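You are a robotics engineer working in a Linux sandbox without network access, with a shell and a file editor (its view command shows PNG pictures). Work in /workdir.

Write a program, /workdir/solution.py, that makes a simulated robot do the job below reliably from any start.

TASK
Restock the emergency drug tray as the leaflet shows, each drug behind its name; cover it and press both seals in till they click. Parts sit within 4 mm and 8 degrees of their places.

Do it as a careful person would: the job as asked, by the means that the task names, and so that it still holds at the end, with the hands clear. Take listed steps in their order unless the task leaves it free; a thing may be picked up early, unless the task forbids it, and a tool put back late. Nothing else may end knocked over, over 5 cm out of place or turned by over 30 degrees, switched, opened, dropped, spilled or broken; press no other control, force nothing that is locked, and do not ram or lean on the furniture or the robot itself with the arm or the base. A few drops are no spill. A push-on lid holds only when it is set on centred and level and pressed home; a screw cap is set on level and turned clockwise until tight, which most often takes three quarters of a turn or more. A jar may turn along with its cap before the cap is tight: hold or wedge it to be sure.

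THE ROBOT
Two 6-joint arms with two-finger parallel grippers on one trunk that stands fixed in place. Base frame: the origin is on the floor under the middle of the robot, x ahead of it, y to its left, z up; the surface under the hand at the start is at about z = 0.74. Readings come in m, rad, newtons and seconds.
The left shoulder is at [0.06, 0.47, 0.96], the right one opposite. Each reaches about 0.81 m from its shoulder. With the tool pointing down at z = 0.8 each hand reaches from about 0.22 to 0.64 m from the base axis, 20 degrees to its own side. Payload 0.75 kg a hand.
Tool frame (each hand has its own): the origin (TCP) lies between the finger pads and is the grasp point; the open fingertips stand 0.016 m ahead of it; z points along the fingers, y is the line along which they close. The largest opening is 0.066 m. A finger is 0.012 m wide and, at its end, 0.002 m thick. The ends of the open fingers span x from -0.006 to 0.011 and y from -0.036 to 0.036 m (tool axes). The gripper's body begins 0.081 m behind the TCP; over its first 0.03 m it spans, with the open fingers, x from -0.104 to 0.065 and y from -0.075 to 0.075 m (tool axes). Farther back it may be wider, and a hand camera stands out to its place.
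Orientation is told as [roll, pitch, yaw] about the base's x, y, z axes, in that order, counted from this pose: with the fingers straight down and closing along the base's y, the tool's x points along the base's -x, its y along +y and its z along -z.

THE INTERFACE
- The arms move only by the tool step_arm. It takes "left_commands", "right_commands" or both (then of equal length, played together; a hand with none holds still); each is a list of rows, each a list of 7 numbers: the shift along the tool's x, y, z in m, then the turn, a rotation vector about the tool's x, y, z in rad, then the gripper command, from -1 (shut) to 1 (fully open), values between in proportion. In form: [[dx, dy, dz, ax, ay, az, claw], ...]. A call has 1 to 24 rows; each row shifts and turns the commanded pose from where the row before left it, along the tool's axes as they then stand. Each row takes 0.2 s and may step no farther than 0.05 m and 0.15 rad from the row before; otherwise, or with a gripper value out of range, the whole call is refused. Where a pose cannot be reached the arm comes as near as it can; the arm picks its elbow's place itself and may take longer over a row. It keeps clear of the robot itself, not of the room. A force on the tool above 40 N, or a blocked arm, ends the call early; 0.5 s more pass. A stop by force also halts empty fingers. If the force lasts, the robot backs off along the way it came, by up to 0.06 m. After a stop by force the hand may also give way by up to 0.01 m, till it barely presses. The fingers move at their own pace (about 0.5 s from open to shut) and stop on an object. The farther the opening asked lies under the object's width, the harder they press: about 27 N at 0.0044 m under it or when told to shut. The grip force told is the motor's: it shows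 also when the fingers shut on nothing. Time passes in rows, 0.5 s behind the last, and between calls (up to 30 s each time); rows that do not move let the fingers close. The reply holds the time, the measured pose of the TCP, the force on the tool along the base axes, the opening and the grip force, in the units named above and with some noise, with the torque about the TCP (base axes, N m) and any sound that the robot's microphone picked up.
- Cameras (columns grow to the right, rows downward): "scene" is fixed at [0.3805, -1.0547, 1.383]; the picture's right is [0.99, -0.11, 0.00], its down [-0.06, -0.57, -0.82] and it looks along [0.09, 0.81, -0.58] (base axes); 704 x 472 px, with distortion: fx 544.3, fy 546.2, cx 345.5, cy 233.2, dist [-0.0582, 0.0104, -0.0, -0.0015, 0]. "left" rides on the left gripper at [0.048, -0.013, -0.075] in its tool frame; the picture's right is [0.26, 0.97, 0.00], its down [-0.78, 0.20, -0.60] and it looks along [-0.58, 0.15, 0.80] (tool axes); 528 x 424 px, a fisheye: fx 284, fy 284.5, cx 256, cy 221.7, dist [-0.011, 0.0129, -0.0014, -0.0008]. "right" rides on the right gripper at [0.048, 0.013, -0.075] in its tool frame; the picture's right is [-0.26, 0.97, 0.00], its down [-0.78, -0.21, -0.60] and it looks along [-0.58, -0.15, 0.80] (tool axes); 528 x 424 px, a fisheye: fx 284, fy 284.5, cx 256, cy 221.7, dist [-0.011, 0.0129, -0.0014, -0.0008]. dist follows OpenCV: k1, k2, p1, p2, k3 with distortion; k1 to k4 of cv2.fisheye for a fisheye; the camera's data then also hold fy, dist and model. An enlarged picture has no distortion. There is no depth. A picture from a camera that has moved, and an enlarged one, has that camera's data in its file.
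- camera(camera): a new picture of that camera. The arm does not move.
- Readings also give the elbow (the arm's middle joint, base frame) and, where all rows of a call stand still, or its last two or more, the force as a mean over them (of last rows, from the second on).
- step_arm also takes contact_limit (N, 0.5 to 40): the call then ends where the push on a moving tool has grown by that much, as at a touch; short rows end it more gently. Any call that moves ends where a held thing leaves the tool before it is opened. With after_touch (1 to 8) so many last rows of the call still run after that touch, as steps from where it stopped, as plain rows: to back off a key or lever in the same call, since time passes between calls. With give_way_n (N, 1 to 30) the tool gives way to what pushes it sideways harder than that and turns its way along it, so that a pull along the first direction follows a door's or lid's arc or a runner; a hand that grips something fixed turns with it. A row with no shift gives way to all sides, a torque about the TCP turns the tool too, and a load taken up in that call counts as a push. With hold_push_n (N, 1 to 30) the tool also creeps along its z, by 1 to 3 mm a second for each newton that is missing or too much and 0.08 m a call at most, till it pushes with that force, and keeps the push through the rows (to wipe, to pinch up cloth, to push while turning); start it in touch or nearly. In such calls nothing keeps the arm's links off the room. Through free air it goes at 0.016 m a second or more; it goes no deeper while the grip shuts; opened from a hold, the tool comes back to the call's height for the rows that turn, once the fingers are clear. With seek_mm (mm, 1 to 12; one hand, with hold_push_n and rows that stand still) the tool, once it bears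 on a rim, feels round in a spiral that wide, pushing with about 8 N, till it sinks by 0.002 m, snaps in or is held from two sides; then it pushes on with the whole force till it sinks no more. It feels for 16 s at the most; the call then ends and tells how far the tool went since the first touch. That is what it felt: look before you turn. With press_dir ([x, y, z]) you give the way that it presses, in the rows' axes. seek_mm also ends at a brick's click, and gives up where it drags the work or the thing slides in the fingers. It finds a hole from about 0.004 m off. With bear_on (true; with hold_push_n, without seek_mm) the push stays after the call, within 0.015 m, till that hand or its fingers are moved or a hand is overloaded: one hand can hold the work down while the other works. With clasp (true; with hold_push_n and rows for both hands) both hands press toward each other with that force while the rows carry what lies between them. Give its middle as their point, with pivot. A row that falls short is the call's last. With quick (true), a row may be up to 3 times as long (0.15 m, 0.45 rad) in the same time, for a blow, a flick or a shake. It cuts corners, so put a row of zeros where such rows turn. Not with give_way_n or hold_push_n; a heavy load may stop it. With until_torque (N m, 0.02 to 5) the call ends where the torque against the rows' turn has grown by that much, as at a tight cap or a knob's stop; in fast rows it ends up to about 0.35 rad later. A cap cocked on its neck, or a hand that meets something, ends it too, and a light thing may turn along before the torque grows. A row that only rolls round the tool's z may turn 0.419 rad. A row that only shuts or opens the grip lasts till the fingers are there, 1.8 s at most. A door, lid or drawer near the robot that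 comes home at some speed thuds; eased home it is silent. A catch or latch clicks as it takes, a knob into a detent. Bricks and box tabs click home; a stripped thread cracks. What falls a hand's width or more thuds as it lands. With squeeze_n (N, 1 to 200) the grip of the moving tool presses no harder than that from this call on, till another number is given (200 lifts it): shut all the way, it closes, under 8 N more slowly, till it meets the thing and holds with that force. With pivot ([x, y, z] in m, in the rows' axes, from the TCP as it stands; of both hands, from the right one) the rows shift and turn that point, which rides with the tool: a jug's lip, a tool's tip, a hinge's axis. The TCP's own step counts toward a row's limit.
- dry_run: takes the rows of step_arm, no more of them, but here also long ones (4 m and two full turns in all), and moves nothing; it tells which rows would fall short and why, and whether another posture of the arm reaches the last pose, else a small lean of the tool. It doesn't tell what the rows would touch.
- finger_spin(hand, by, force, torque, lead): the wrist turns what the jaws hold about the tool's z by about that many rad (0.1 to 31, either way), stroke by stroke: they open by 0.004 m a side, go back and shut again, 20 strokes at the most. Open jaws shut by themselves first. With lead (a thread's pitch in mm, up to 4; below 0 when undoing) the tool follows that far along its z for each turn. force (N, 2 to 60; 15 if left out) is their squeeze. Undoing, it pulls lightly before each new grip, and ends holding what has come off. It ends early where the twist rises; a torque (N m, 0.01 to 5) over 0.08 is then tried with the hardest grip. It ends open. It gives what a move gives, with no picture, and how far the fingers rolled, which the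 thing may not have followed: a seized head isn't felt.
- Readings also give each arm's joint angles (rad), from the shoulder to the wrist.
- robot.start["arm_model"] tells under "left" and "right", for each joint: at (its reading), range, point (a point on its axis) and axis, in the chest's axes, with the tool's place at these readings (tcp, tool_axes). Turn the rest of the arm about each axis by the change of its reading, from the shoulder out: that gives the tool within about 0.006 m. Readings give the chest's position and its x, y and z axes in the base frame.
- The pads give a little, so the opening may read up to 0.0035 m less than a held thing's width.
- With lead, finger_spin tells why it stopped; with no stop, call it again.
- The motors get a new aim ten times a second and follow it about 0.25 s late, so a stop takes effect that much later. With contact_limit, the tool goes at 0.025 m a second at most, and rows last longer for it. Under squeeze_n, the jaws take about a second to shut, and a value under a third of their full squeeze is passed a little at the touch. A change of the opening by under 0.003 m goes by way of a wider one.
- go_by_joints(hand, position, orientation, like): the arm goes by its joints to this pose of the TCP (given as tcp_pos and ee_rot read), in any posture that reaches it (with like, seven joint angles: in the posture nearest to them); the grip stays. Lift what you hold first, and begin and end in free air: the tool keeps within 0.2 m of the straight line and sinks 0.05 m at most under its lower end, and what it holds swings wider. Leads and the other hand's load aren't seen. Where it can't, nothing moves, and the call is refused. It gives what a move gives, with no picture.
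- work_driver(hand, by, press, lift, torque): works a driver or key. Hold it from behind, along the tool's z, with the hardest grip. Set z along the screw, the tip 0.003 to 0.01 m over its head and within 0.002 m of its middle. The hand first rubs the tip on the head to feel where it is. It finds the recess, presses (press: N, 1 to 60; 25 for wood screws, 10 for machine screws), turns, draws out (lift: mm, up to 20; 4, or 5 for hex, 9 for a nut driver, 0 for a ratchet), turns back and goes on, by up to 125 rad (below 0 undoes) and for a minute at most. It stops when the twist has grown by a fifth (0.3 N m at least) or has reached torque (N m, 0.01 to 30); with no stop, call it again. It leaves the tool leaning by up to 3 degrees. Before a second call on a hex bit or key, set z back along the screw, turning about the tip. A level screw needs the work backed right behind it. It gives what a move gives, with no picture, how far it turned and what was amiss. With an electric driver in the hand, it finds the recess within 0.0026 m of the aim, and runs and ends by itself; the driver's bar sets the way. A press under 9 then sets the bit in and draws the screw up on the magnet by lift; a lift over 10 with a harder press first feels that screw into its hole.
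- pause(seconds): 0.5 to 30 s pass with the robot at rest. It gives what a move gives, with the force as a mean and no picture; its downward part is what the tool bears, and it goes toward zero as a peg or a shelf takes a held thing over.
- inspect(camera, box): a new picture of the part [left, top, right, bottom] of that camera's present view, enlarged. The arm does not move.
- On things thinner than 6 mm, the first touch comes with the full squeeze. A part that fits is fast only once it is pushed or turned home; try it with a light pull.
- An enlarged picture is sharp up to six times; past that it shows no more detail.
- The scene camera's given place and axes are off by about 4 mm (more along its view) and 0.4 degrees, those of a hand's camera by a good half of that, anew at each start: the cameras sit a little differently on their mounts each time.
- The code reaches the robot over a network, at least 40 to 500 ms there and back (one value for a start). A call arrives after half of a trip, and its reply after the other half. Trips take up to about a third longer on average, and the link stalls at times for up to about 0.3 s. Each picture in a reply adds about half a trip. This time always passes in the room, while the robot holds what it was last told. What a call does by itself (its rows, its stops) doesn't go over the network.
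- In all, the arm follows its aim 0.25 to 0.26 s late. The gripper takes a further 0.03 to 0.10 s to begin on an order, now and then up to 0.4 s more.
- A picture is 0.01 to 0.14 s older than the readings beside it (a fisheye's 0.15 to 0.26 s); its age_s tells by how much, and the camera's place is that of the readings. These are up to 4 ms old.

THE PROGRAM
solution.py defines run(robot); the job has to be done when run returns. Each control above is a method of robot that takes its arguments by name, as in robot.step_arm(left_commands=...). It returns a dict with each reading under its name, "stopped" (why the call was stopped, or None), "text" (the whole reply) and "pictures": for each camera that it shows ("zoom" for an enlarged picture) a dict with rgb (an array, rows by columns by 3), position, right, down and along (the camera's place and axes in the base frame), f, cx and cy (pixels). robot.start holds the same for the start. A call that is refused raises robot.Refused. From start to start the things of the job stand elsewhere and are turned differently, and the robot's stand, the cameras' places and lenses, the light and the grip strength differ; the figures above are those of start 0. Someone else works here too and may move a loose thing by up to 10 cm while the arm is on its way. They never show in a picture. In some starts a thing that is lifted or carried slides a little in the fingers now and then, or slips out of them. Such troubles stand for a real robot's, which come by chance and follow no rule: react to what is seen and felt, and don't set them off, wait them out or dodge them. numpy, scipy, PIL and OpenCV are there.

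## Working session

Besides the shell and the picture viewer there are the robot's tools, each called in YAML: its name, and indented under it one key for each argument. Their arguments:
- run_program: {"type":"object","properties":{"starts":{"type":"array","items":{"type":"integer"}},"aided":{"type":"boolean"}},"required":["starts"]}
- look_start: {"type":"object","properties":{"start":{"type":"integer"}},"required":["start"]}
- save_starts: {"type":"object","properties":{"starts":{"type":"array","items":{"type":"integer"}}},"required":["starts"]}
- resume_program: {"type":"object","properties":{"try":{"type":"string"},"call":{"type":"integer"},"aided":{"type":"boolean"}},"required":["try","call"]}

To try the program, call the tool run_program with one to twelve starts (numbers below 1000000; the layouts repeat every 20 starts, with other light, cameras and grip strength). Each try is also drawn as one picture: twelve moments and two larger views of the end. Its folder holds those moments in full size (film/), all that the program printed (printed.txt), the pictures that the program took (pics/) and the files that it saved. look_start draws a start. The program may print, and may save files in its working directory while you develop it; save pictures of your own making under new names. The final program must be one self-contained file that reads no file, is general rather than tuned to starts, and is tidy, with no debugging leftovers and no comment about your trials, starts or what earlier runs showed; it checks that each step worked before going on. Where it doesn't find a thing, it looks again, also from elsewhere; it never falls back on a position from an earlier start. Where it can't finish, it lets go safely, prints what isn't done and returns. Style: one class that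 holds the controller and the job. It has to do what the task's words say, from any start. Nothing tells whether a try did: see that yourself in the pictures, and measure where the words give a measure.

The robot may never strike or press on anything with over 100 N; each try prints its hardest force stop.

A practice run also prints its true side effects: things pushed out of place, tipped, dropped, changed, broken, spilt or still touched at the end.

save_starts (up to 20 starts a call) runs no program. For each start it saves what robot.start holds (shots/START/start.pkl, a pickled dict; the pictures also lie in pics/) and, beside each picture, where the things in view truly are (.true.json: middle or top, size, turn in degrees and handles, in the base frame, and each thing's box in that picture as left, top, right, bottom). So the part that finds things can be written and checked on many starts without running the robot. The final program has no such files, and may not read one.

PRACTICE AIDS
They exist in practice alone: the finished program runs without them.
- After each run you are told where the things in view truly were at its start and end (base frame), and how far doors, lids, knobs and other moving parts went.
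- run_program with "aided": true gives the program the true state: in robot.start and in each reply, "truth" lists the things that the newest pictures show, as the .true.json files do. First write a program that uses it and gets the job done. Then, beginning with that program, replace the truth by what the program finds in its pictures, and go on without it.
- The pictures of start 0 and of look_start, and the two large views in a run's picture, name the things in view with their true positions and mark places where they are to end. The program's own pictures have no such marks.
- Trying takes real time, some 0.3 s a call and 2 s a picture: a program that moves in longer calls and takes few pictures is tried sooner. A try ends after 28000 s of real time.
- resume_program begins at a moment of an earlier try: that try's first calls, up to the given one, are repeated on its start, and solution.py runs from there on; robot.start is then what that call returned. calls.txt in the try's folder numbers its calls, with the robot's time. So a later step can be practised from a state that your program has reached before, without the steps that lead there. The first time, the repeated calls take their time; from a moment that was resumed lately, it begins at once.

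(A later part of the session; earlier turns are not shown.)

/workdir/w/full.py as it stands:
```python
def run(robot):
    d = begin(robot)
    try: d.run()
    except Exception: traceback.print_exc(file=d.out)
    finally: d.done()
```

```bash
cd /workdir; ls; wc -l src/*.py w/dev.py w/full.py; cat mk.sh
```

```text
__pycache__
mk.sh
pics
runs
shots
solution.py
src
start0
w
  128 src/10_geom.py
  313 src/20_vision.py
  231 src/30_parts.py
  983 src/40_ctl.py
  123 w/dev.py
    5 w/full.py
 1783 total
cat src/[1-9]*.py w/dev.py w/${1:-exp}.py > solution.py && python3 -m py_compile solution.py
```

```bash
cd /workdir; cat src/1*.py src/2*.py
```

```text
from collections import Counter
from itertools import product
from operator import itemgetter
from types import SimpleNamespace as Record

import cv2
import numpy as np
from scipy.optimize import least_squares
from scipy.spatial.transform import Rotation

MM = 1e-3
DEG = np.pi / 180
UP = np.array([0.0, 0.0, 1.0])
DOWNWARD = np.diag([-1.0, 1.0, -1.0])
by_cost = itemgetter(0)


# ---------------------------------------------------------------- frames

def frame(rotation=None, at=(0, 0, 0)):
    pose = np.eye(4)
    pose[:3, 3] = at
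    if rotation is not None:
        pose[:3, :3] = rotation
    return pose


def shift(x=0.0, y=0.0, z=0.0):
    return frame(at=(x, y, z))


def inv(pose):
    return frame(pose[:3, :3].T, -pose[:3, :3].T @ pose[:3, 3])


def carry(pose, points):
    return np.asarray(points) @ pose[:3, :3].T + pose[:3, 3]


def twist(x):
    return frame(cv2.Rodrigues(np.asarray(x[3:], float))[0], x[:3])


def untwist(pose):
    return np.r_[pose[:3, 3], Rotation.from_matrix(pose[:3, :3]).as_rotvec()]


def pivoted(turn, point):
    return twist([*point, *turn]) @ frame(at=-point)


def yawed(angle, at=(0, 0, 0)):
    return twist([*at, 0, 0, angle])


def yaw_of(pose):
    return np.arctan2(pose[1, 0], pose[0, 0])


def lean_of(pose):
    return np.arccos(np.clip(pose[2, 2], -1, 1))


def wrap(angle, period=2 * np.pi):
    return (angle + period / 2) % period - period / 2


def unit(vectors):
    return vectors / (np.linalg.norm(vectors, axis=-1, keepdims=True) + 1e-12)


def aimed(heading, tilt, at=(0, 0, 0)):
    """Tool pose whose fingers close level and point down, leaning toward the heading."""
    return yawed(heading, at) @ twist([0, 0, 0, 0, -tilt, 0]) @ frame(DOWNWARD)


# ---------------------------------------------------------------- arm model

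JOINTS = [0, 1, 3, 4, 5, 6]
WRIST = np.array([0, 0, -200]) * MM
UPPER_ARM, FOREARM, CRANK = 305.8 * MM, 300 * MM, 11.2 * DEG


def make_chain(model, chest):
    axes = unit(np.array(model["axis"], float)[JOINTS])
    tool = Rotation.from_matrix(np.array(model["tool_axes"]).T).as_matrix()
    return Record(at=np.array(model["at"])[JOINTS], limits=np.array(model["range"])[JOINTS],
                  points=np.array(model["point"])[JOINTS] + chest, axes=axes,
                  tool=frame(tool, np.array(model["tcp"]) + chest))


def forward(chain, angles, jacobian=False):
    pose, axes, points = np.eye(4), [], []
    for axis, point, angle in zip(chain.axes, chain.points, angles - chain.at):
        axes.append(pose[:3, :3] @ axis)
        points.append(carry(pose, point))
        turn = cv2.Rodrigues(axis * angle)[0]
        pose = pose @ frame(turn, point - turn @ point)
    pose = pose @ chain.tool
    if jacobian:
        return pose, np.vstack([np.cross(axes, pose[:3, 3] - np.array(points)).T, np.array(axes).T])
    return pose


def posture(chain, tool):
    """The joint angles, with the elbow up and the wrist bent down, that bring the tool to this pose."""
    arm = carry(tool, WRIST) - chain.points[1]
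    reach, bearing = np.linalg.norm(arm), np.arctan2(arm[1], arm[0])
    slope = np.arccos(arm[2] / reach)
    upper, fore = (np.arccos(np.clip((a * a + reach * reach - b * b) / (2 * a * reach), -1, 1))
                   for a, b in ((UPPER_ARM, FOREARM), (FOREARM, UPPER_ARM)))
    wrist = (yawed(bearing) @ twist([0, 0, 0, 0, slope + fore, 0]))[:3, :3].T @ tool[:3, :3]
    sign = np.sign(chain.axes[0][2])
    return np.array([sign * bearing, slope - upper - CRANK, upper + fore + CRANK, sign * np.arctan2(wrist[1, 2], wrist[0, 2]),
                     np.arccos(np.clip(wrist[2, 2], -1, 1)), sign * np.arctan2(wrist[2, 1], -wrist[2, 0])])


def inverse(chain, goal, angles):
    """Joint angles near the given ones that reach the goal, and how far they miss it."""
    angles = np.array(angles, float)
    for _ in range(60):
        pose, jacobian = forward(chain, angles, True)
        error = np.r_[goal[:3, 3] - pose[:3, 3], cv2.Rodrigues(goal[:3, :3] @ pose[:3, :3].T)[0].ravel()]
        if np.abs(error).max() < 2e-5:
            break
        step = np.linalg.solve(jacobian.T @ jacobian + 1e-6 * np.eye(6), jacobian.T @ error)
        angles = np.clip(angles + step * min(1, 0.3 / np.abs(step).max()), *chain.limits.T)
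    return angles, np.abs(error).max()


# ---------------------------------------------------------------- pictures

# Middle hue (degrees), half width of the hue band and least saturation of each colour.
HUES = dict(adrenaline=(2, 14, 0.25), amiodarone=(31, 15, 0.18), glucose=(56, 14, 0.16),
            atropine=(135, 18, 0.18), calcium=(184, 14, 0.20), lidocaine=(217, 14, 0.43),
            naloxone=(269, 17, 0.20), magnesium=(322, 32, 0.07), seal=(112, 21, 0.25))
PRINT_HUES = dict(HUES, lidocaine=(216, 14, 0.28))
DARK, LIGHT, BLACK, GREY = (-1, 0, 0), (-2, 0, 0), (-3, 0, 0), (-4, 0, 0)


def white_balance(rgb):
    """Channel gains that turn the picture's many grey surfaces neutral."""
    pixels = np.asarray(rgb, np.float32).reshape(-1, 3)[::7]
    pixels = pixels[(pixels.min(1) > 70) & (pixels.max(1) < 248)]
    gain = np.ones(3, np.float32)
    for limit in (0.35, 0.15, 0.08):
        seen = pixels * gain
        grey = seen[np.ptp(seen, axis=1) < limit * seen.max(1)]
        if len(grey) > 200:
            tint = np.median(grey / grey.mean(1, keepdims=True), axis=0)
            gain = gain / tint
    return gain


def make_view(picture, gain, pose):
    rgb = np.asarray(picture["rgb"])
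    image = cv2.GaussianBlur(rgb.astype(np.float32), (0, 0), 0.7) * gain
    return Record(rgb=rgb, image=image, pose=pose, model=picture.get("model"), dist=picture.get("dist"),
                  focal=np.array([picture["f"], picture.get("fy", picture["f"])]),
                  centre=np.array([picture["cx"], picture["cy"]]), size=np.array(rgb.shape[1::-1]))


def fisheye_gain(angle, k):
    return 1 + k[0] * angle ** 2 + k[1] * angle ** 4 + k[2] * angle ** 6 + k[3] * angle ** 8


def project(view, points):
    seen = carry(inv(view.pose), points)
    if view.model == "fisheye":
        radius = np.linalg.norm(seen[..., :2], axis=-1, keepdims=True) + 1e-12
        angle = np.minimum(np.arctan2(radius, seen[..., 2:]), 1.5)
        flat = seen[..., :2] / radius * angle * fisheye_gain(angle, view.dist)
    else:
        flat = seen[..., :2] / np.maximum(seen[..., 2:], MM)
        if view.model == "radial":
            square = np.minimum((flat ** 2).sum(-1, keepdims=True), 2)
            flat = flat * (1 + view.dist[0] * square + view.dist[1] * square ** 2)
    return flat * view.focal + view.centre


def sight_line(view, pixel):
    flat = (np.asarray(pixel) - view.centre) / view.focal
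    if view.model == "fisheye":
        radius = np.linalg.norm(flat) + 1e-12
        flat = flat / radius * np.tan(min(radius / fisheye_gain(radius, view.dist), 1.5))
    return view.pose[:3, :3] @ unit(np.r_[flat, 1])


def in_picture(view, pixels, margin=4):
    return ((pixels > margin) & (pixels < view.size - 1 - margin)).all(-1)


def sample(image, pixels):
    grid = np.asarray(pixels, np.float32)
    values = cv2.remap(image, grid.reshape(len(grid), -1, 2), None, cv2.INTER_LINEAR)
    return values.reshape(grid.shape[:-1] + image.shape[2:])


def to_hsv(colours):
    flat = np.ascontiguousarray(colours, np.float32).reshape(1, -1, 3)
    return cv2.cvtColor(flat, cv2.COLOR_RGB2HSV).reshape(colours.shape)


def ramp(value, low, high):
    return np.clip((value - low) / (high - low), 0, 1)


def likeness(hsv, tone):
    """How much each colour looks like the tone, from 0 to 1."""
    hue, width, saturation = tone
    off = np.abs(wrap(hsv[..., 0] - hue, 360))
    return (ramp(off, 1.3 * width + 1e-3, 0.7 * width) * ramp(hsv[..., 1] - saturation, -0.04, 0.04)
            * ramp(hsv[..., 2], 35, 55))


def top_view(view, middle, height, span, step):
    """The picture laid onto a level plane: its colours and the place of each of them."""
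    ticks = np.arange(-span, span + step / 2, step)
    places = np.stack([*np.meshgrid(middle[0] + ticks, middle[1] + ticks), np.full((len(ticks),) * 2, height)], -1)
    pixels = project(view, places)
    return sample(view.image, pixels) * in_picture(view, pixels, 1)[..., None], places


# ---------------------------------------------------------------- outlines
# An outline is an array with a row for each edge point: place, direction along the edge,
# direction out of the shape, and the tone that the shape has.

def edge(points, along, outward, tone):
    rows = np.empty((len(points), 12))
    rows[:, :3], rows[:, 3:6], rows[:, 6:9], rows[:, 9:] = points, along, outward, tone
    return rows


def arc(middle, radius, tone, first=0.0, last=2 * np.pi, step=2 * MM):
    count = max(10, int((last - first) * radius / step))
    angles = first + (last - first) * (np.arange(count) + 0.5) / count
    outward = np.c_[np.cos(angles), np.sin(angles), np.zeros(count)]
    return edge(np.asarray(middle) + radius * outward, outward[:, [1, 0, 2]] * [-1, 1, 0], outward, tone)


def line(start, end, outward, tone, step=2 * MM):
    start, end = np.asarray(start, float), np.asarray(end, float)
    count = max(3, int(np.linalg.norm(end - start) / step))
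    return edge(start + (end - start) * ((np.arange(count) + 0.5) / count)[:, None], unit(end - start), outward, tone)


def rectangle(middle, length, width, tone, step=2 * MM, corner=0.5 * MM):
    half, sides = np.array([length / 2, width / 2, 0]), []
    for outward in np.array([[1, 0, 0], [0, 1, 0], [-1, 0, 0], [0, -1, 0]]):
        along = np.cross(UP, outward) * (half - corner)
        sides.append(line(middle + outward * half - along, middle + outward * half + along, outward, tone, step))
    return np.vstack(sides)


def placed(pose, outline):
    turn = pose[:3, :3].T
    return np.hstack([carry(pose, outline[:, :3]), outline[:, 3:6] @ turn, outline[:, 6:9] @ turn, outline[:, 9:]])


def facing(eye, radius):
    """The bearing of an eye from an upright cylinder, and half the angle of the side that it sees."""
    return np.arctan2(eye[1], eye[0]), np.arccos(min(radius / max(np.hypot(eye[0], eye[1]), 1e-6), 1))


def flanks(eye, radius, low, high, tone):
    """The two straight sides of an upright cylinder's silhouette."""
    (toward, half), pieces = facing(eye, radius), [np.zeros((0, 12))]
    for angle in (toward - half, toward + half) if half > 0.4 else ():
        outward = np.array([np.cos(angle), np.sin(angle), 0])
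        pieces.append(line(*(radius * outward + np.outer([low, high], UP)), outward, tone, 1.5 * MM))
    return np.vstack(pieces)


def cylinder(eye, radius, low, high, tone, bevels=(0, 0)):
    """The silhouette of an upright cylinder, whose lower and upper rims may be bevelled."""
    toward, half = facing(eye, radius)
    pieces = []
    for height, way, bevel in ((low, -1, bevels[0]), (high, 1, bevels[1])):
        shows_end = way * (eye[2] - height) > 0
        if shows_end or half > 0.2:
            first, last = (half, 2 * np.pi - half) if shows_end else (-half, half)
            rim = arc([0, 0, height], radius, tone, toward + first, toward + last, 1.5 * MM)
            shows_bevel = ((rim[:, 6:9] + way * UP) * (eye - rim[:, :3])).sum(1, keepdims=True) > 0
            rim[:, :3] -= bevel * np.where(shows_bevel == shows_end, way * UP, rim[:, 6:9])
            rim[:, 8] = way
            pieces.append(rim)
    return np.vstack([*pieces, flanks(eye, radius, low + bevels[0], high - bevels[1], tone)])


def band(eye, radius, low, high, tone):
    """The two edges of a stripe round an upright cylinder, as far as they show clearly."""
    toward, half = facing(eye, radius)
    if np.hypot(eye[0], eye[1]) - radius < 0.35 * abs(eye[2] - low):
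        return np.zeros((0, 12))
    pieces = [arc([0, 0, height], radius, tone, toward - 0.75 * half, toward + 0.75 * half, MM) for height in (low, high)]
    pieces[0][:, 6:9], pieces[1][:, 6:9] = -UP, UP
    return np.vstack(pieces)


def block(eye, low, high, tone):
    """The silhouette of a box between two corners."""
    corners, pieces = np.array([low, high], float), []
    for axis in range(3):
        a, b = (axis + 1) % 3, (axis + 2) % 3
        for i, j in ((0, 0), (0, 1), (1, 0), (1, 1)):
            ends = corners + np.outer([1, -1], np.eye(3)[axis]) * MM
            ends[:, a], ends[:, b] = corners[i, a], corners[j, b]
            first, second = np.eye(3)[a] * (2 * i - 1), np.eye(3)[b] * (2 * j - 1)
            if ((eye - ends[0]) @ first > 0) != ((eye - ends[0]) @ second > 0):
                pieces.append(line(*ends, unit(first + second), tone))
    return np.vstack(pieces)


def find_edges(view, outline, reach):
    """For each outline point, the matching edge within reach pixels across it."""
    pixels = project(view, outline[:, :3])
    along = unit(project(view, outline[:, :3] + 0.1 * MM * outline[:, 3:6]) - pixels)
    normal = along[:, ::-1] * [1, -1]
    normal *= np.sign(((project(view, outline[:, :3] + 0.1 * MM * outline[:, 6:9]) - pixels) * normal).sum(1))[:, None]
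    offsets = np.arange(-reach - 3.0, reach + 4.0)
    across = pixels[:, None] + offsets[:, None] * normal[:, None]
    profile = sum(sample(view.image, across + k * along[:, None]) for k in (-1, 0, 1)) / 3
    inner, outer = (profile[:, :-6] + profile[:, 1:-5]) / 2, (profile[:, 6:] + profile[:, 5:-1]) / 2
    a, b = to_hsv(inner), to_hsv(outer)
    tone = outline[:, 9:].T[:, :, None]
    ratio = (inner.sum(2) + 10) / (outer.sum(2) + 10)
    match = np.select(
        [tone[0] == DARK[0], tone[0] == LIGHT[0], tone[0] == BLACK[0], tone[0] == GREY[0]],
        [ramp(ratio, 0.92, 0.75), ramp(ratio, 1.04, 1.2) * ramp(a[..., 1], 0.3, 0.15),
         ramp(ratio, 0.8, 0.55) * ramp(a[..., 2], 95, 70) * ramp(b[..., 2], 65, 85), ramp(a[..., 1], 0.3, 0.15)],
        ramp(likeness(a, tone) - likeness(b, tone), 0.1, 0.6))
    slope = np.linalg.norm(profile[:, 2:] - profile[:, :-2], axis=2)[:, 1:-1]
    before, here, after = slope[:, :-2], slope[:, 1:-1], slope[:, 2:]
    score = (here >= before) * (here > after) * match * ramp(here, 4, 25) * (1 - 0.6 * (offsets[3:-3] / reach) ** 2)
    rows, best = np.arange(len(pixels)), score.argmax(1)
    before, here, after = before[rows, best], here[rows, best], after[rows, best]
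    offset = offsets[3 + best] + np.clip(0.5 * (before - after) / np.minimum(before - 2 * here + after, -1e-6), -1, 1)
    middle = reach + 3
    near = profile[:, middle - 3:middle + 4]
    in_glare, behind_finger = near.min(axis=(1, 2)) > 228, (near.max(axis=(1, 2)) < 62) & (outline[:, 9] != BLACK[0])
    visible = in_picture(view, pixels) & ~in_glare & ~behind_finger
    return pixels + offset[:, None] * normal, normal, visible & (score[rows, best] > 0.15), visible


def fit(view, outline_of, start, spread, reaches=(8, 4, 3), about=None, screens=()):
    """Move a shape from its start pose until its outline lies on the edges in the picture.

    outline_of gives the outline for an eye in the shape's frame. spread tells how far each of the six
    freedoms may be off (mm and degrees), along and around the axes of the frame about, which is the start
    pose if left out. screens are solids that may hide a part of the outline.
    """
    about = start if about is None else about
    spread, moved, eye = np.asarray(spread) * np.repeat([MM, DEG], 3), np.zeros(6), view.pose[:3, 3]

    def pose_of(x):
        return about @ twist(x * spread) @ inv(about) @ start

    nothing = Record(pose=start, count=0, share=0.0, strain=0.0)
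    for reach in reaches:
        pose = pose_of(moved)
        outline = outline_of(carry(inv(pose), eye))
        if len(outline) < 8:
            return nothing
        target, normal, good, visible = find_edges(view, placed(pose, outline), reach)
        if screens:
            visible &= ~is_hidden(carry(pose, outline[:, :3]), eye, screens)
        good &= visible
        if good.sum() < 8:
            return nothing

        def misses(x):
            return ((project(view, carry(pose_of(x), outline[good, :3])) - target[good]) * normal[good]).sum(1)

        miss = misses(moved)
        jacobian = np.array([(misses(moved + 1e-3 * step) - miss) / 1e-3 for step in np.eye(6)]).T
        for width in np.geomspace(0.7 * reach, max(0.7, 0.2 * reach), 5):
            weight = min(1, 60 / len(miss)) / 0.4 ** 2 / (1 + (miss / width) ** 2) ** 2
            information = jacobian.T @ (weight[:, None] * jacobian) + np.eye(6)
            moved = moved - np.linalg.solve(information, jacobian.T @ (weight * miss) + moved)
            miss = misses(moved)
    count = int((np.abs(miss) < 1.2).sum())
    return Record(pose=pose_of(moved), count=count, share=count / visible.sum(), strain=np.abs(moved).max())


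def find_pattern(view, patches, height, middle, span, count=3):
    """Likely level poses of a flat pattern of coloured patches (tone, x, y, length, width)."""
    step = 4 * MM
    colours, places = top_view(view, middle, height, span, step)
    hsv = to_hsv(colours)
    maps = {tone: cv2.GaussianBlur(likeness(hsv, tone).astype(np.float32), (0, 0), 1.2) for tone, *_ in patches}
    size, found = len(places), []
    for angle in np.arange(0, 360, 4) * DEG:
        turn, total = yawed(angle)[:2, :2], np.zeros((size, size), np.float32)
        for tone, x, y, length, _ in patches:
            part = np.zeros_like(total)
            spots = np.linspace(-0.4, 0.4, 5) * length
            for spot in spots:
                dx, dy = turn @ [x + spot, y] / step
                part += cv2.warpAffine(maps[tone], np.array([[1, 0, -dx], [0, 1, -dy]]), (size, size))
            total += np.sqrt(part / len(spots))
        row, column = np.unravel_index(total.argmax(), total.shape)
        found.append((total[row, column], angle, places[row, column]))
    poses = []
    for _, angle, place in sorted(found, key=lambda entry: -entry[0]):
        if len(poses) < count and all(abs(wrap(angle - yaw_of(pose))) > 7 * DEG for pose in poses):
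            poses.append(yawed(angle, place))
    return poses


# ---------------------------------------------------------------- the tray
# Its frame lies in the middle of the foam's top, x along the names and y toward the back row.

TABLE = 0.740
FOAM = TABLE + 34 * MM
NAMES = dict(glucose=(-66, 26, 116), calcium=(34, 34, 48), magnesium=(98, 34, 48),
             naloxone=(-84, -26, 76), amiodarone=(0, -26, 76), lidocaine=(84, -26, 76),
             adrenaline=(-63, -78, 118), atropine=(63, -78, 118))
NAME_PATCHES = [(PRINT_HUES[name], x * MM, y * MM, length * MM, 12 * MM) for name, (x, y, length) in NAMES.items()]
NAME_OUTLINE = np.vstack([rectangle(np.array([x, y, 0.2 * MM]), length, width, tone, 3 * MM)
                          for tone, x, y, length, width in NAME_PATCHES])
POCKETS = [("glucose", -98, 57), ("glucose", -34, 57), ("calcium", 34, 57), ("magnesium", 98, 57),
           ("naloxone", -105, -4), ("naloxone", -63, -4), ("amiodarone", -21, -4), ("amiodarone", 21, -4),
           ("lidocaine", 63, -4), ("lidocaine", 105, -4),
           ("adrenaline", -105, -56), ("adrenaline", -63, -56), ("adrenaline", -21, -56),
           ("atropine", 21, -56), ("atropine", 63, -56), ("atropine", 105, -56)]
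POCKET_DEPTH = 20 * MM
LUG = 152 * MM


def pocket_outline(name, x, y):
    middle = np.array([x, y, 0]) * MM
    if name in ("calcium", "magnesium"):
        return rectangle(middle, 40 * MM, 28 * MM, DARK, 3 * MM)
    return arc(middle, (21.9 if name == "glucose" else 12.8) * MM, DARK, step=3 * MM)


def lug_outline(eye, end):
    """The far side of the hole in one of the tray's lugs, which shows through the cover's lug too."""
    middle = np.array([end * LUG, 0, 0])
    toward = facing(eye - middle, 0)[0]
    return arc(middle, 3.6 * MM, DARK, toward + 2, toward + 2 * np.pi - 2, MM)
```

```bash
cd /workdir; cat src/3*.py
```

```text
# ---------------------------------------------------------------- the cover
# Its frame lies in the middle of its top, x along the handle.

RED, PALE_RED, BOARD_BLUE = HUES["adrenaline"], (2, 20, 0.2), (208, 22, 0.2)
BOARD = TABLE + 6 * MM
COVER_HEIGHT = 83 * MM
COVER_LUG = -55 * MM
COVER_SEAT = shift(z=59 * MM)
SEAL_SEAT = COVER_SEAT[2, 3] + COVER_LUG
COVER_FLATS = np.vstack(
    [rectangle(np.array([0, y, 0]) * MM, 120 * MM, 24 * MM, LIGHT, 3 * MM) for y in (-60, 60)]
    + [line([end * 165.5 * MM, -14 * MM, COVER_LUG], [end * 165.5 * MM, 14 * MM, COVER_LUG], [end, 0, 0], PALE_RED)
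       for end in (-1, 1)]
    + [line([end * 140 * MM, side * 16 * MM, COVER_LUG], [end * 164 * MM, side * 16 * MM, COVER_LUG], [0, side, 0], PALE_RED)
       for end in (-1, 1) for side in (-1, 1)])


def cover_outline(eye):
    return np.vstack([COVER_FLATS, block(eye, np.array([-40, -7, 0]) * MM, np.array([40, 7, 26]) * MM, RED)])


def spot_cover(view, middle):
    """Poses at which the picture may show the cover, going by red patches of its handle's size."""
    step, top = 2 * MM, BOARD + COVER_HEIGHT
    colours, places = top_view(view, middle, top + 20 * MM, 0.22, step)
    mask = (likeness(to_hsv(colours), RED) > 0.5).astype(np.uint8)
    for contour in cv2.findContours(mask, cv2.RETR_EXTERNAL, cv2.CHAIN_APPROX_SIMPLE)[0]:
        centre, (length, width), angle = cv2.minAreaRect(contour)
        if 60 * MM < max(length, width) * step < 110 * MM and 8 * MM < min(length, width) * step < 45 * MM:
            yield yawed((angle + 90 * (width > length)) * DEG, [*(places[0, 0, :2] + np.array(centre) * step), top])


# ---------------------------------------------------------------- the parts
# A drug's frame lies in the middle of its foot, z up and y away from its name. A seal's lies under its head.

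def make_shape(length, width, height, grip, is_round=True, stripe=None, foot=0.0, stand=BOARD):
    return Record(length=length * MM, width=width * MM, height=height * MM, grip=grip * MM, is_round=is_round,
                  stripe=stripe and np.array(stripe) * MM, foot=foot * MM, stand=stand)


VIAL = make_shape(24, 24, 52, 32, stripe=(24.4, 33.3, 7))
CARTON = make_shape(37.6, 25.4, 66, 46, is_round=False, stripe=(38.5, 66))
SHAPES = dict(adrenaline=VIAL, amiodarone=VIAL, atropine=VIAL, lidocaine=VIAL, naloxone=VIAL,
              calcium=CARTON, magnesium=CARTON, glucose=make_shape(42, 42, 73.3, 42, stripe=(35.1, 48.3, 11.3)),
              seal=make_shape(15.7, 15.7, 22, 14, foot=-20, stand=BOARD + 24 * MM))
CAP_RADIUS, CAP_HEIGHT = 10.77 * MM, 2.35 * MM
PIN_RADIUS = 2.85 * MM
ANY_GREEN = (105, 42, 0.25)


def outline_for(name, bare=False, astray=False):
    """A function that gives the part's outline for an eye in its frame.

    A bare part shows its foot too, and one that is astray may be seen from any side.
    """
    shape, tone = SHAPES[name], HUES[name]
    half = np.array([shape.length, shape.width, 0]) / 2

    def seal(eye):
        head = cylinder(eye, half[0], 0, shape.height, ANY_GREEN, (0, 2 * MM))
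        if not bare:
            return head
        pin = cylinder(eye, PIN_RADIUS, shape.foot, 0, ANY_GREEN, (1.3 * MM, 0))
        toward = facing(eye, 0)[0]
        before_pin = (head[:, 2] < 0.1 * MM) & (np.abs(head[:, :2] @ [-np.sin(toward), np.cos(toward)]) < PIN_RADIUS + 0.5 * MM)
        at_head = pin[:, :3] + (eye - pin[:, :3]) * (pin[:, 2:3] / np.minimum(pin[:, 2:3] - eye[2], -MM))
        return np.vstack([head[~before_pin], pin[np.hypot(at_head[:, 0], at_head[:, 1]) > half[0] + 0.7 * MM]])

    def vial(eye):
        low, high, hem = shape.stripe
        cap = cylinder(eye, CAP_RADIUS, shape.height - CAP_HEIGHT, shape.height, tone)
        pieces = [cap, band(eye, half[0], low, high, PRINT_HUES[name])]
        if astray:
            pieces[0] = cap[~is_hidden(cap[:, :3], eye, [solid(np.eye(4), shape.length, shape.width, 0, high + 4 * MM, True)])]
            body = np.vstack([band(eye, half[0], hem, low, LIGHT), cylinder(eye, half[0], 0, low, GREY, (0.08 * half[0], 0))])
            pieces += [flanks(eye, half[0], low, high, PRINT_HUES[name]), body[body[:, 8] <= 0]]
        return np.vstack(pieces)

    def carton(eye):
        if not bare:
            outline = block(eye, -half + shape.stripe[0] * UP, half + shape.height * UP, tone)
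            return outline[(outline[:, 2] > shape.stripe[0] + 0.1 * MM) | (np.abs(outline[:, 4]) < 0.5)]
        outline, (x, y, z) = block(eye, -half, half + shape.height * UP, tone), (half[0], half[1] * np.sign(eye[1]), shape.stripe[0])
        if abs(eye[1]) < half[1] + 0.1 * np.linalg.norm(eye):
            return outline
        field = [line([MM - x, y, z], [x - MM, y, z], -UP, tone), line([MM - x, y, 0], [x - MM, y, 0], -UP, LIGHT, 1.5 * MM)]
        field += [line([side * x, y, MM], [side * x, y, z - 2 * MM], [side, 0, 0], GREY, 1.5 * MM) for side in (-1, 1)]
        return np.vstack([outline[(np.abs(outline[:, 1] - y) > 0.1 * MM) | (outline[:, 2] > z)], *field])

    return seal if name == "seal" else vial if shape.is_round else carton


def standing_poses(name):
    shape = SHAPES[name]
    headings = [-90] if shape.is_round else range(-180, 0, 12)
    return [yawed(heading * DEG, (shape.stand - 2 * MM) * UP) for heading in headings]


def lying_poses(name):
    """A vial lies level or propped up by its foot; a carton lies on a broad or a narrow side."""
    shape = SHAPES[name]
    ways = [(shape.length, 0, 0), (shape.length + 24 * MM, 20, 0) if shape.is_round else (shape.width, 0, 90)]
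    return [yawed(heading * DEG, (BOARD - 2 * MM + size / 2) * UP) @ twist([0, 0, 0, 0, (90 + pitch) * DEG, 0]) @ yawed(spin * DEG)
            for heading in range(0, 360, 12) for size, pitch, spin in ways]


def middle_of(part):
    return carry(part.pose, SHAPES[part.name].height / 2 * UP)


def is_lying(part):
    return lean_of(part.pose) > 0.5


def breadth(shape, hold):
    """The size of a held part between the fingers."""
    return shape.length if abs(hold[1, 0]) > 0.5 else shape.width


def spot(view, name, stances, outline_of, may_be=None):
    """Poses at which the picture may show this part, given the ways in which it may rest and a test of its place."""
    like = likeness(to_hsv(view.image), HUES[name]).astype(np.float32)
    _, _, stats, middles = cv2.connectedComponentsWithStats((like > 0.5).astype(np.uint8))
    ticks = np.arange(-18, 19, 2) * MM
    steps = np.array([[x, y, 0] for x in ticks for y in ticks])
    shape = SHAPES[name]
    marks = [carry(stance, (shape.height - (6 if shape.is_round or lean_of(stance) < 0.5 else 24) * MM) * UP) for stance in stances]
    eye, found = view.pose[:3, 3], []
    for area, middle in zip(stats[1:, cv2.CC_STAT_AREA], middles[1:]):
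        way, best = sight_line(view, middle), (0.3, None)
        distance = (marks[0][2] - eye[2]) / min(way[2], -0.3)
        place = eye + distance * way
        if way[2] > -0.3 or not 40 < area * (distance / view.focal[0] / MM) ** 2 < 4000 or (may_be and not may_be(place)):
            continue
        shifts = project(view, place + steps[:, None]) - project(view, place)
        for stance, mark in zip(stances, marks):
            pose = frame(at=eye + (mark[2] - eye[2]) / way[2] * way - mark) @ stance
            outline = placed(pose, outline_of(carry(inv(pose), eye)))
            outline = outline[outline[:, 9] >= 0][::2]
            if len(outline) >= 10:
                inside, outside = (sample(like, shifts + project(view, outline[:, :3] + gap * outline[:, 6:9]))
                                   for gap in (-1.5 * MM, 1.5 * MM))
                scores = (inside * (1 - outside)).mean(1)
                if scores.max() > best[0]:
                    best = scores.max(), frame(at=steps[scores.argmax()]) @ pose
        if best[1] is not None:
            found.append(best)
    return [pose for _, pose in sorted(found, key=lambda entry: -entry[0])]


# ---------------------------------------------------------------- the gripper

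TIP = 16.2 * MM
PAD = np.array([3.5, 0, 13]) * MM
GRIPPER_CORNERS = np.array([[0, 0, TIP / MM], [64, 0, -63], [-104, 0, -81]]) * MM


def finger_edges(opening, side, back):
    """A finger's far inner and near outer edges, this far behind its tip."""
    return (np.array([-1.12 * MM - 0.347 * back, side * (opening / 2 + 0.1 * MM + 0.093 * back), TIP - back]),
            np.array([8.68 * MM + 0.207 * back, side * (opening / 2 + 2.28 * MM + 0.41 * back), TIP - back]))


def finger_outline(opening):
    pieces = []
    for side in (-1, 1):
        far, near = zip(*(finger_edges(opening, side, back * MM) for back in (0, 2, 40, 60)))
        pieces += [line(far[1], far[3], [-1, -side, 0], BLACK, 3 * MM), line(near[1], near[2], [1, side, 0], BLACK),
                   line(far[0] + [MM, 0, 0], far[0] + [9 * MM, 0, 0], [0, -side, 1], BLACK, MM)]
    return np.vstack(pieces)


def gripper_points(opening):
    """Points on the outside of the fingers, the camera and the gripper's body."""
    points = []
    for side in (-1, 1):
        for back in np.arange(0, 75, 5) * MM:
            far, near = finger_edges(opening, side, back)
            near[0] += 7 * MM * (back > 57 * MM)
            points += [[x, y, near[2]] for x in np.linspace(far[0], near[0], 4) for y in (far[1], near[1])]
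    camera = [[x, y, -75 + 0.77 * (x - 48)] for x in (32, 48, 64) for y in range(-36, 37, 12)]
    body = [[x, y, -81] for x in np.linspace(-104, 65, 10) for y in np.linspace(-75, 75, 9) if abs(x) < 50 or abs(y) < 40]
    return np.vstack([points, np.array(camera + body) * MM])


# ---------------------------------------------------------------- solids

def solid(pose, length, width, low, high, is_round=False):
    radius = length / 2 * is_round
    return Record(back=inv(pose), half=np.array([length, width]) / 2 - radius, radius=radius, low=low, high=high)


def part_solids(part):
    shape = SHAPES[part.name]
    return [solid(part.pose, shape.length, shape.width, min(shape.foot, 0), shape.height, shape.is_round)]


def tray_solids(pose):
    return [solid(pose, 260 * MM, 180 * MM, -34 * MM, 0), solid(pose, 332 * MM, 32 * MM, -34 * MM, 0),
            solid(pose, 276 * MM, 196 * MM, -34 * MM, -24 * MM)]


def cover_solids(pose):
    return [solid(pose, 268 * MM, 188 * MM, -COVER_HEIGHT, 0), solid(pose, 80 * MM, 14 * MM, 0, 26 * MM),
            solid(pose, 332 * MM, 32 * MM, -COVER_HEIGHT, COVER_LUG)]


def cover_screens(pose):
    """The parts of the cover that cannot be seen through."""
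    labels = [solid(pose @ shift(y=side * 60 * MM), 120 * MM, 24 * MM, -2 * MM, 2 * MM) for side in (-1, 1)]
    return labels + [solid(pose, 80 * MM, 14 * MM, 0, 26 * MM)]


def is_hidden(points, eye, solids):
    rays = points[..., None, :] + unit(eye - points)[..., None, :] * np.arange(4, 200, 4)[:, None] * MM
    return gaps(rays, solids).min(-1) < 0.5 * MM


def gaps(points, solids):
    """The distance from each point to the nearest of the solids; below zero inside."""
    least = np.full(points.shape[:-1], np.inf)
    for body in solids:
        local = carry(body.back, points)
        x, y = np.abs(local[..., 0]) - body.half[0], np.abs(local[..., 1]) - body.half[1]
        beside = np.hypot(np.maximum(x, 0), np.maximum(y, 0)) + np.minimum(np.maximum(x, y), 0) - body.radius
        beyond = np.maximum(local[..., 2] - body.high, body.low - local[..., 2])
        outside = np.hypot(np.maximum(beside, 0), np.maximum(beyond, 0))
        least = np.minimum(least, outside + np.minimum(np.maximum(beside, beyond), 0))
    return least
```

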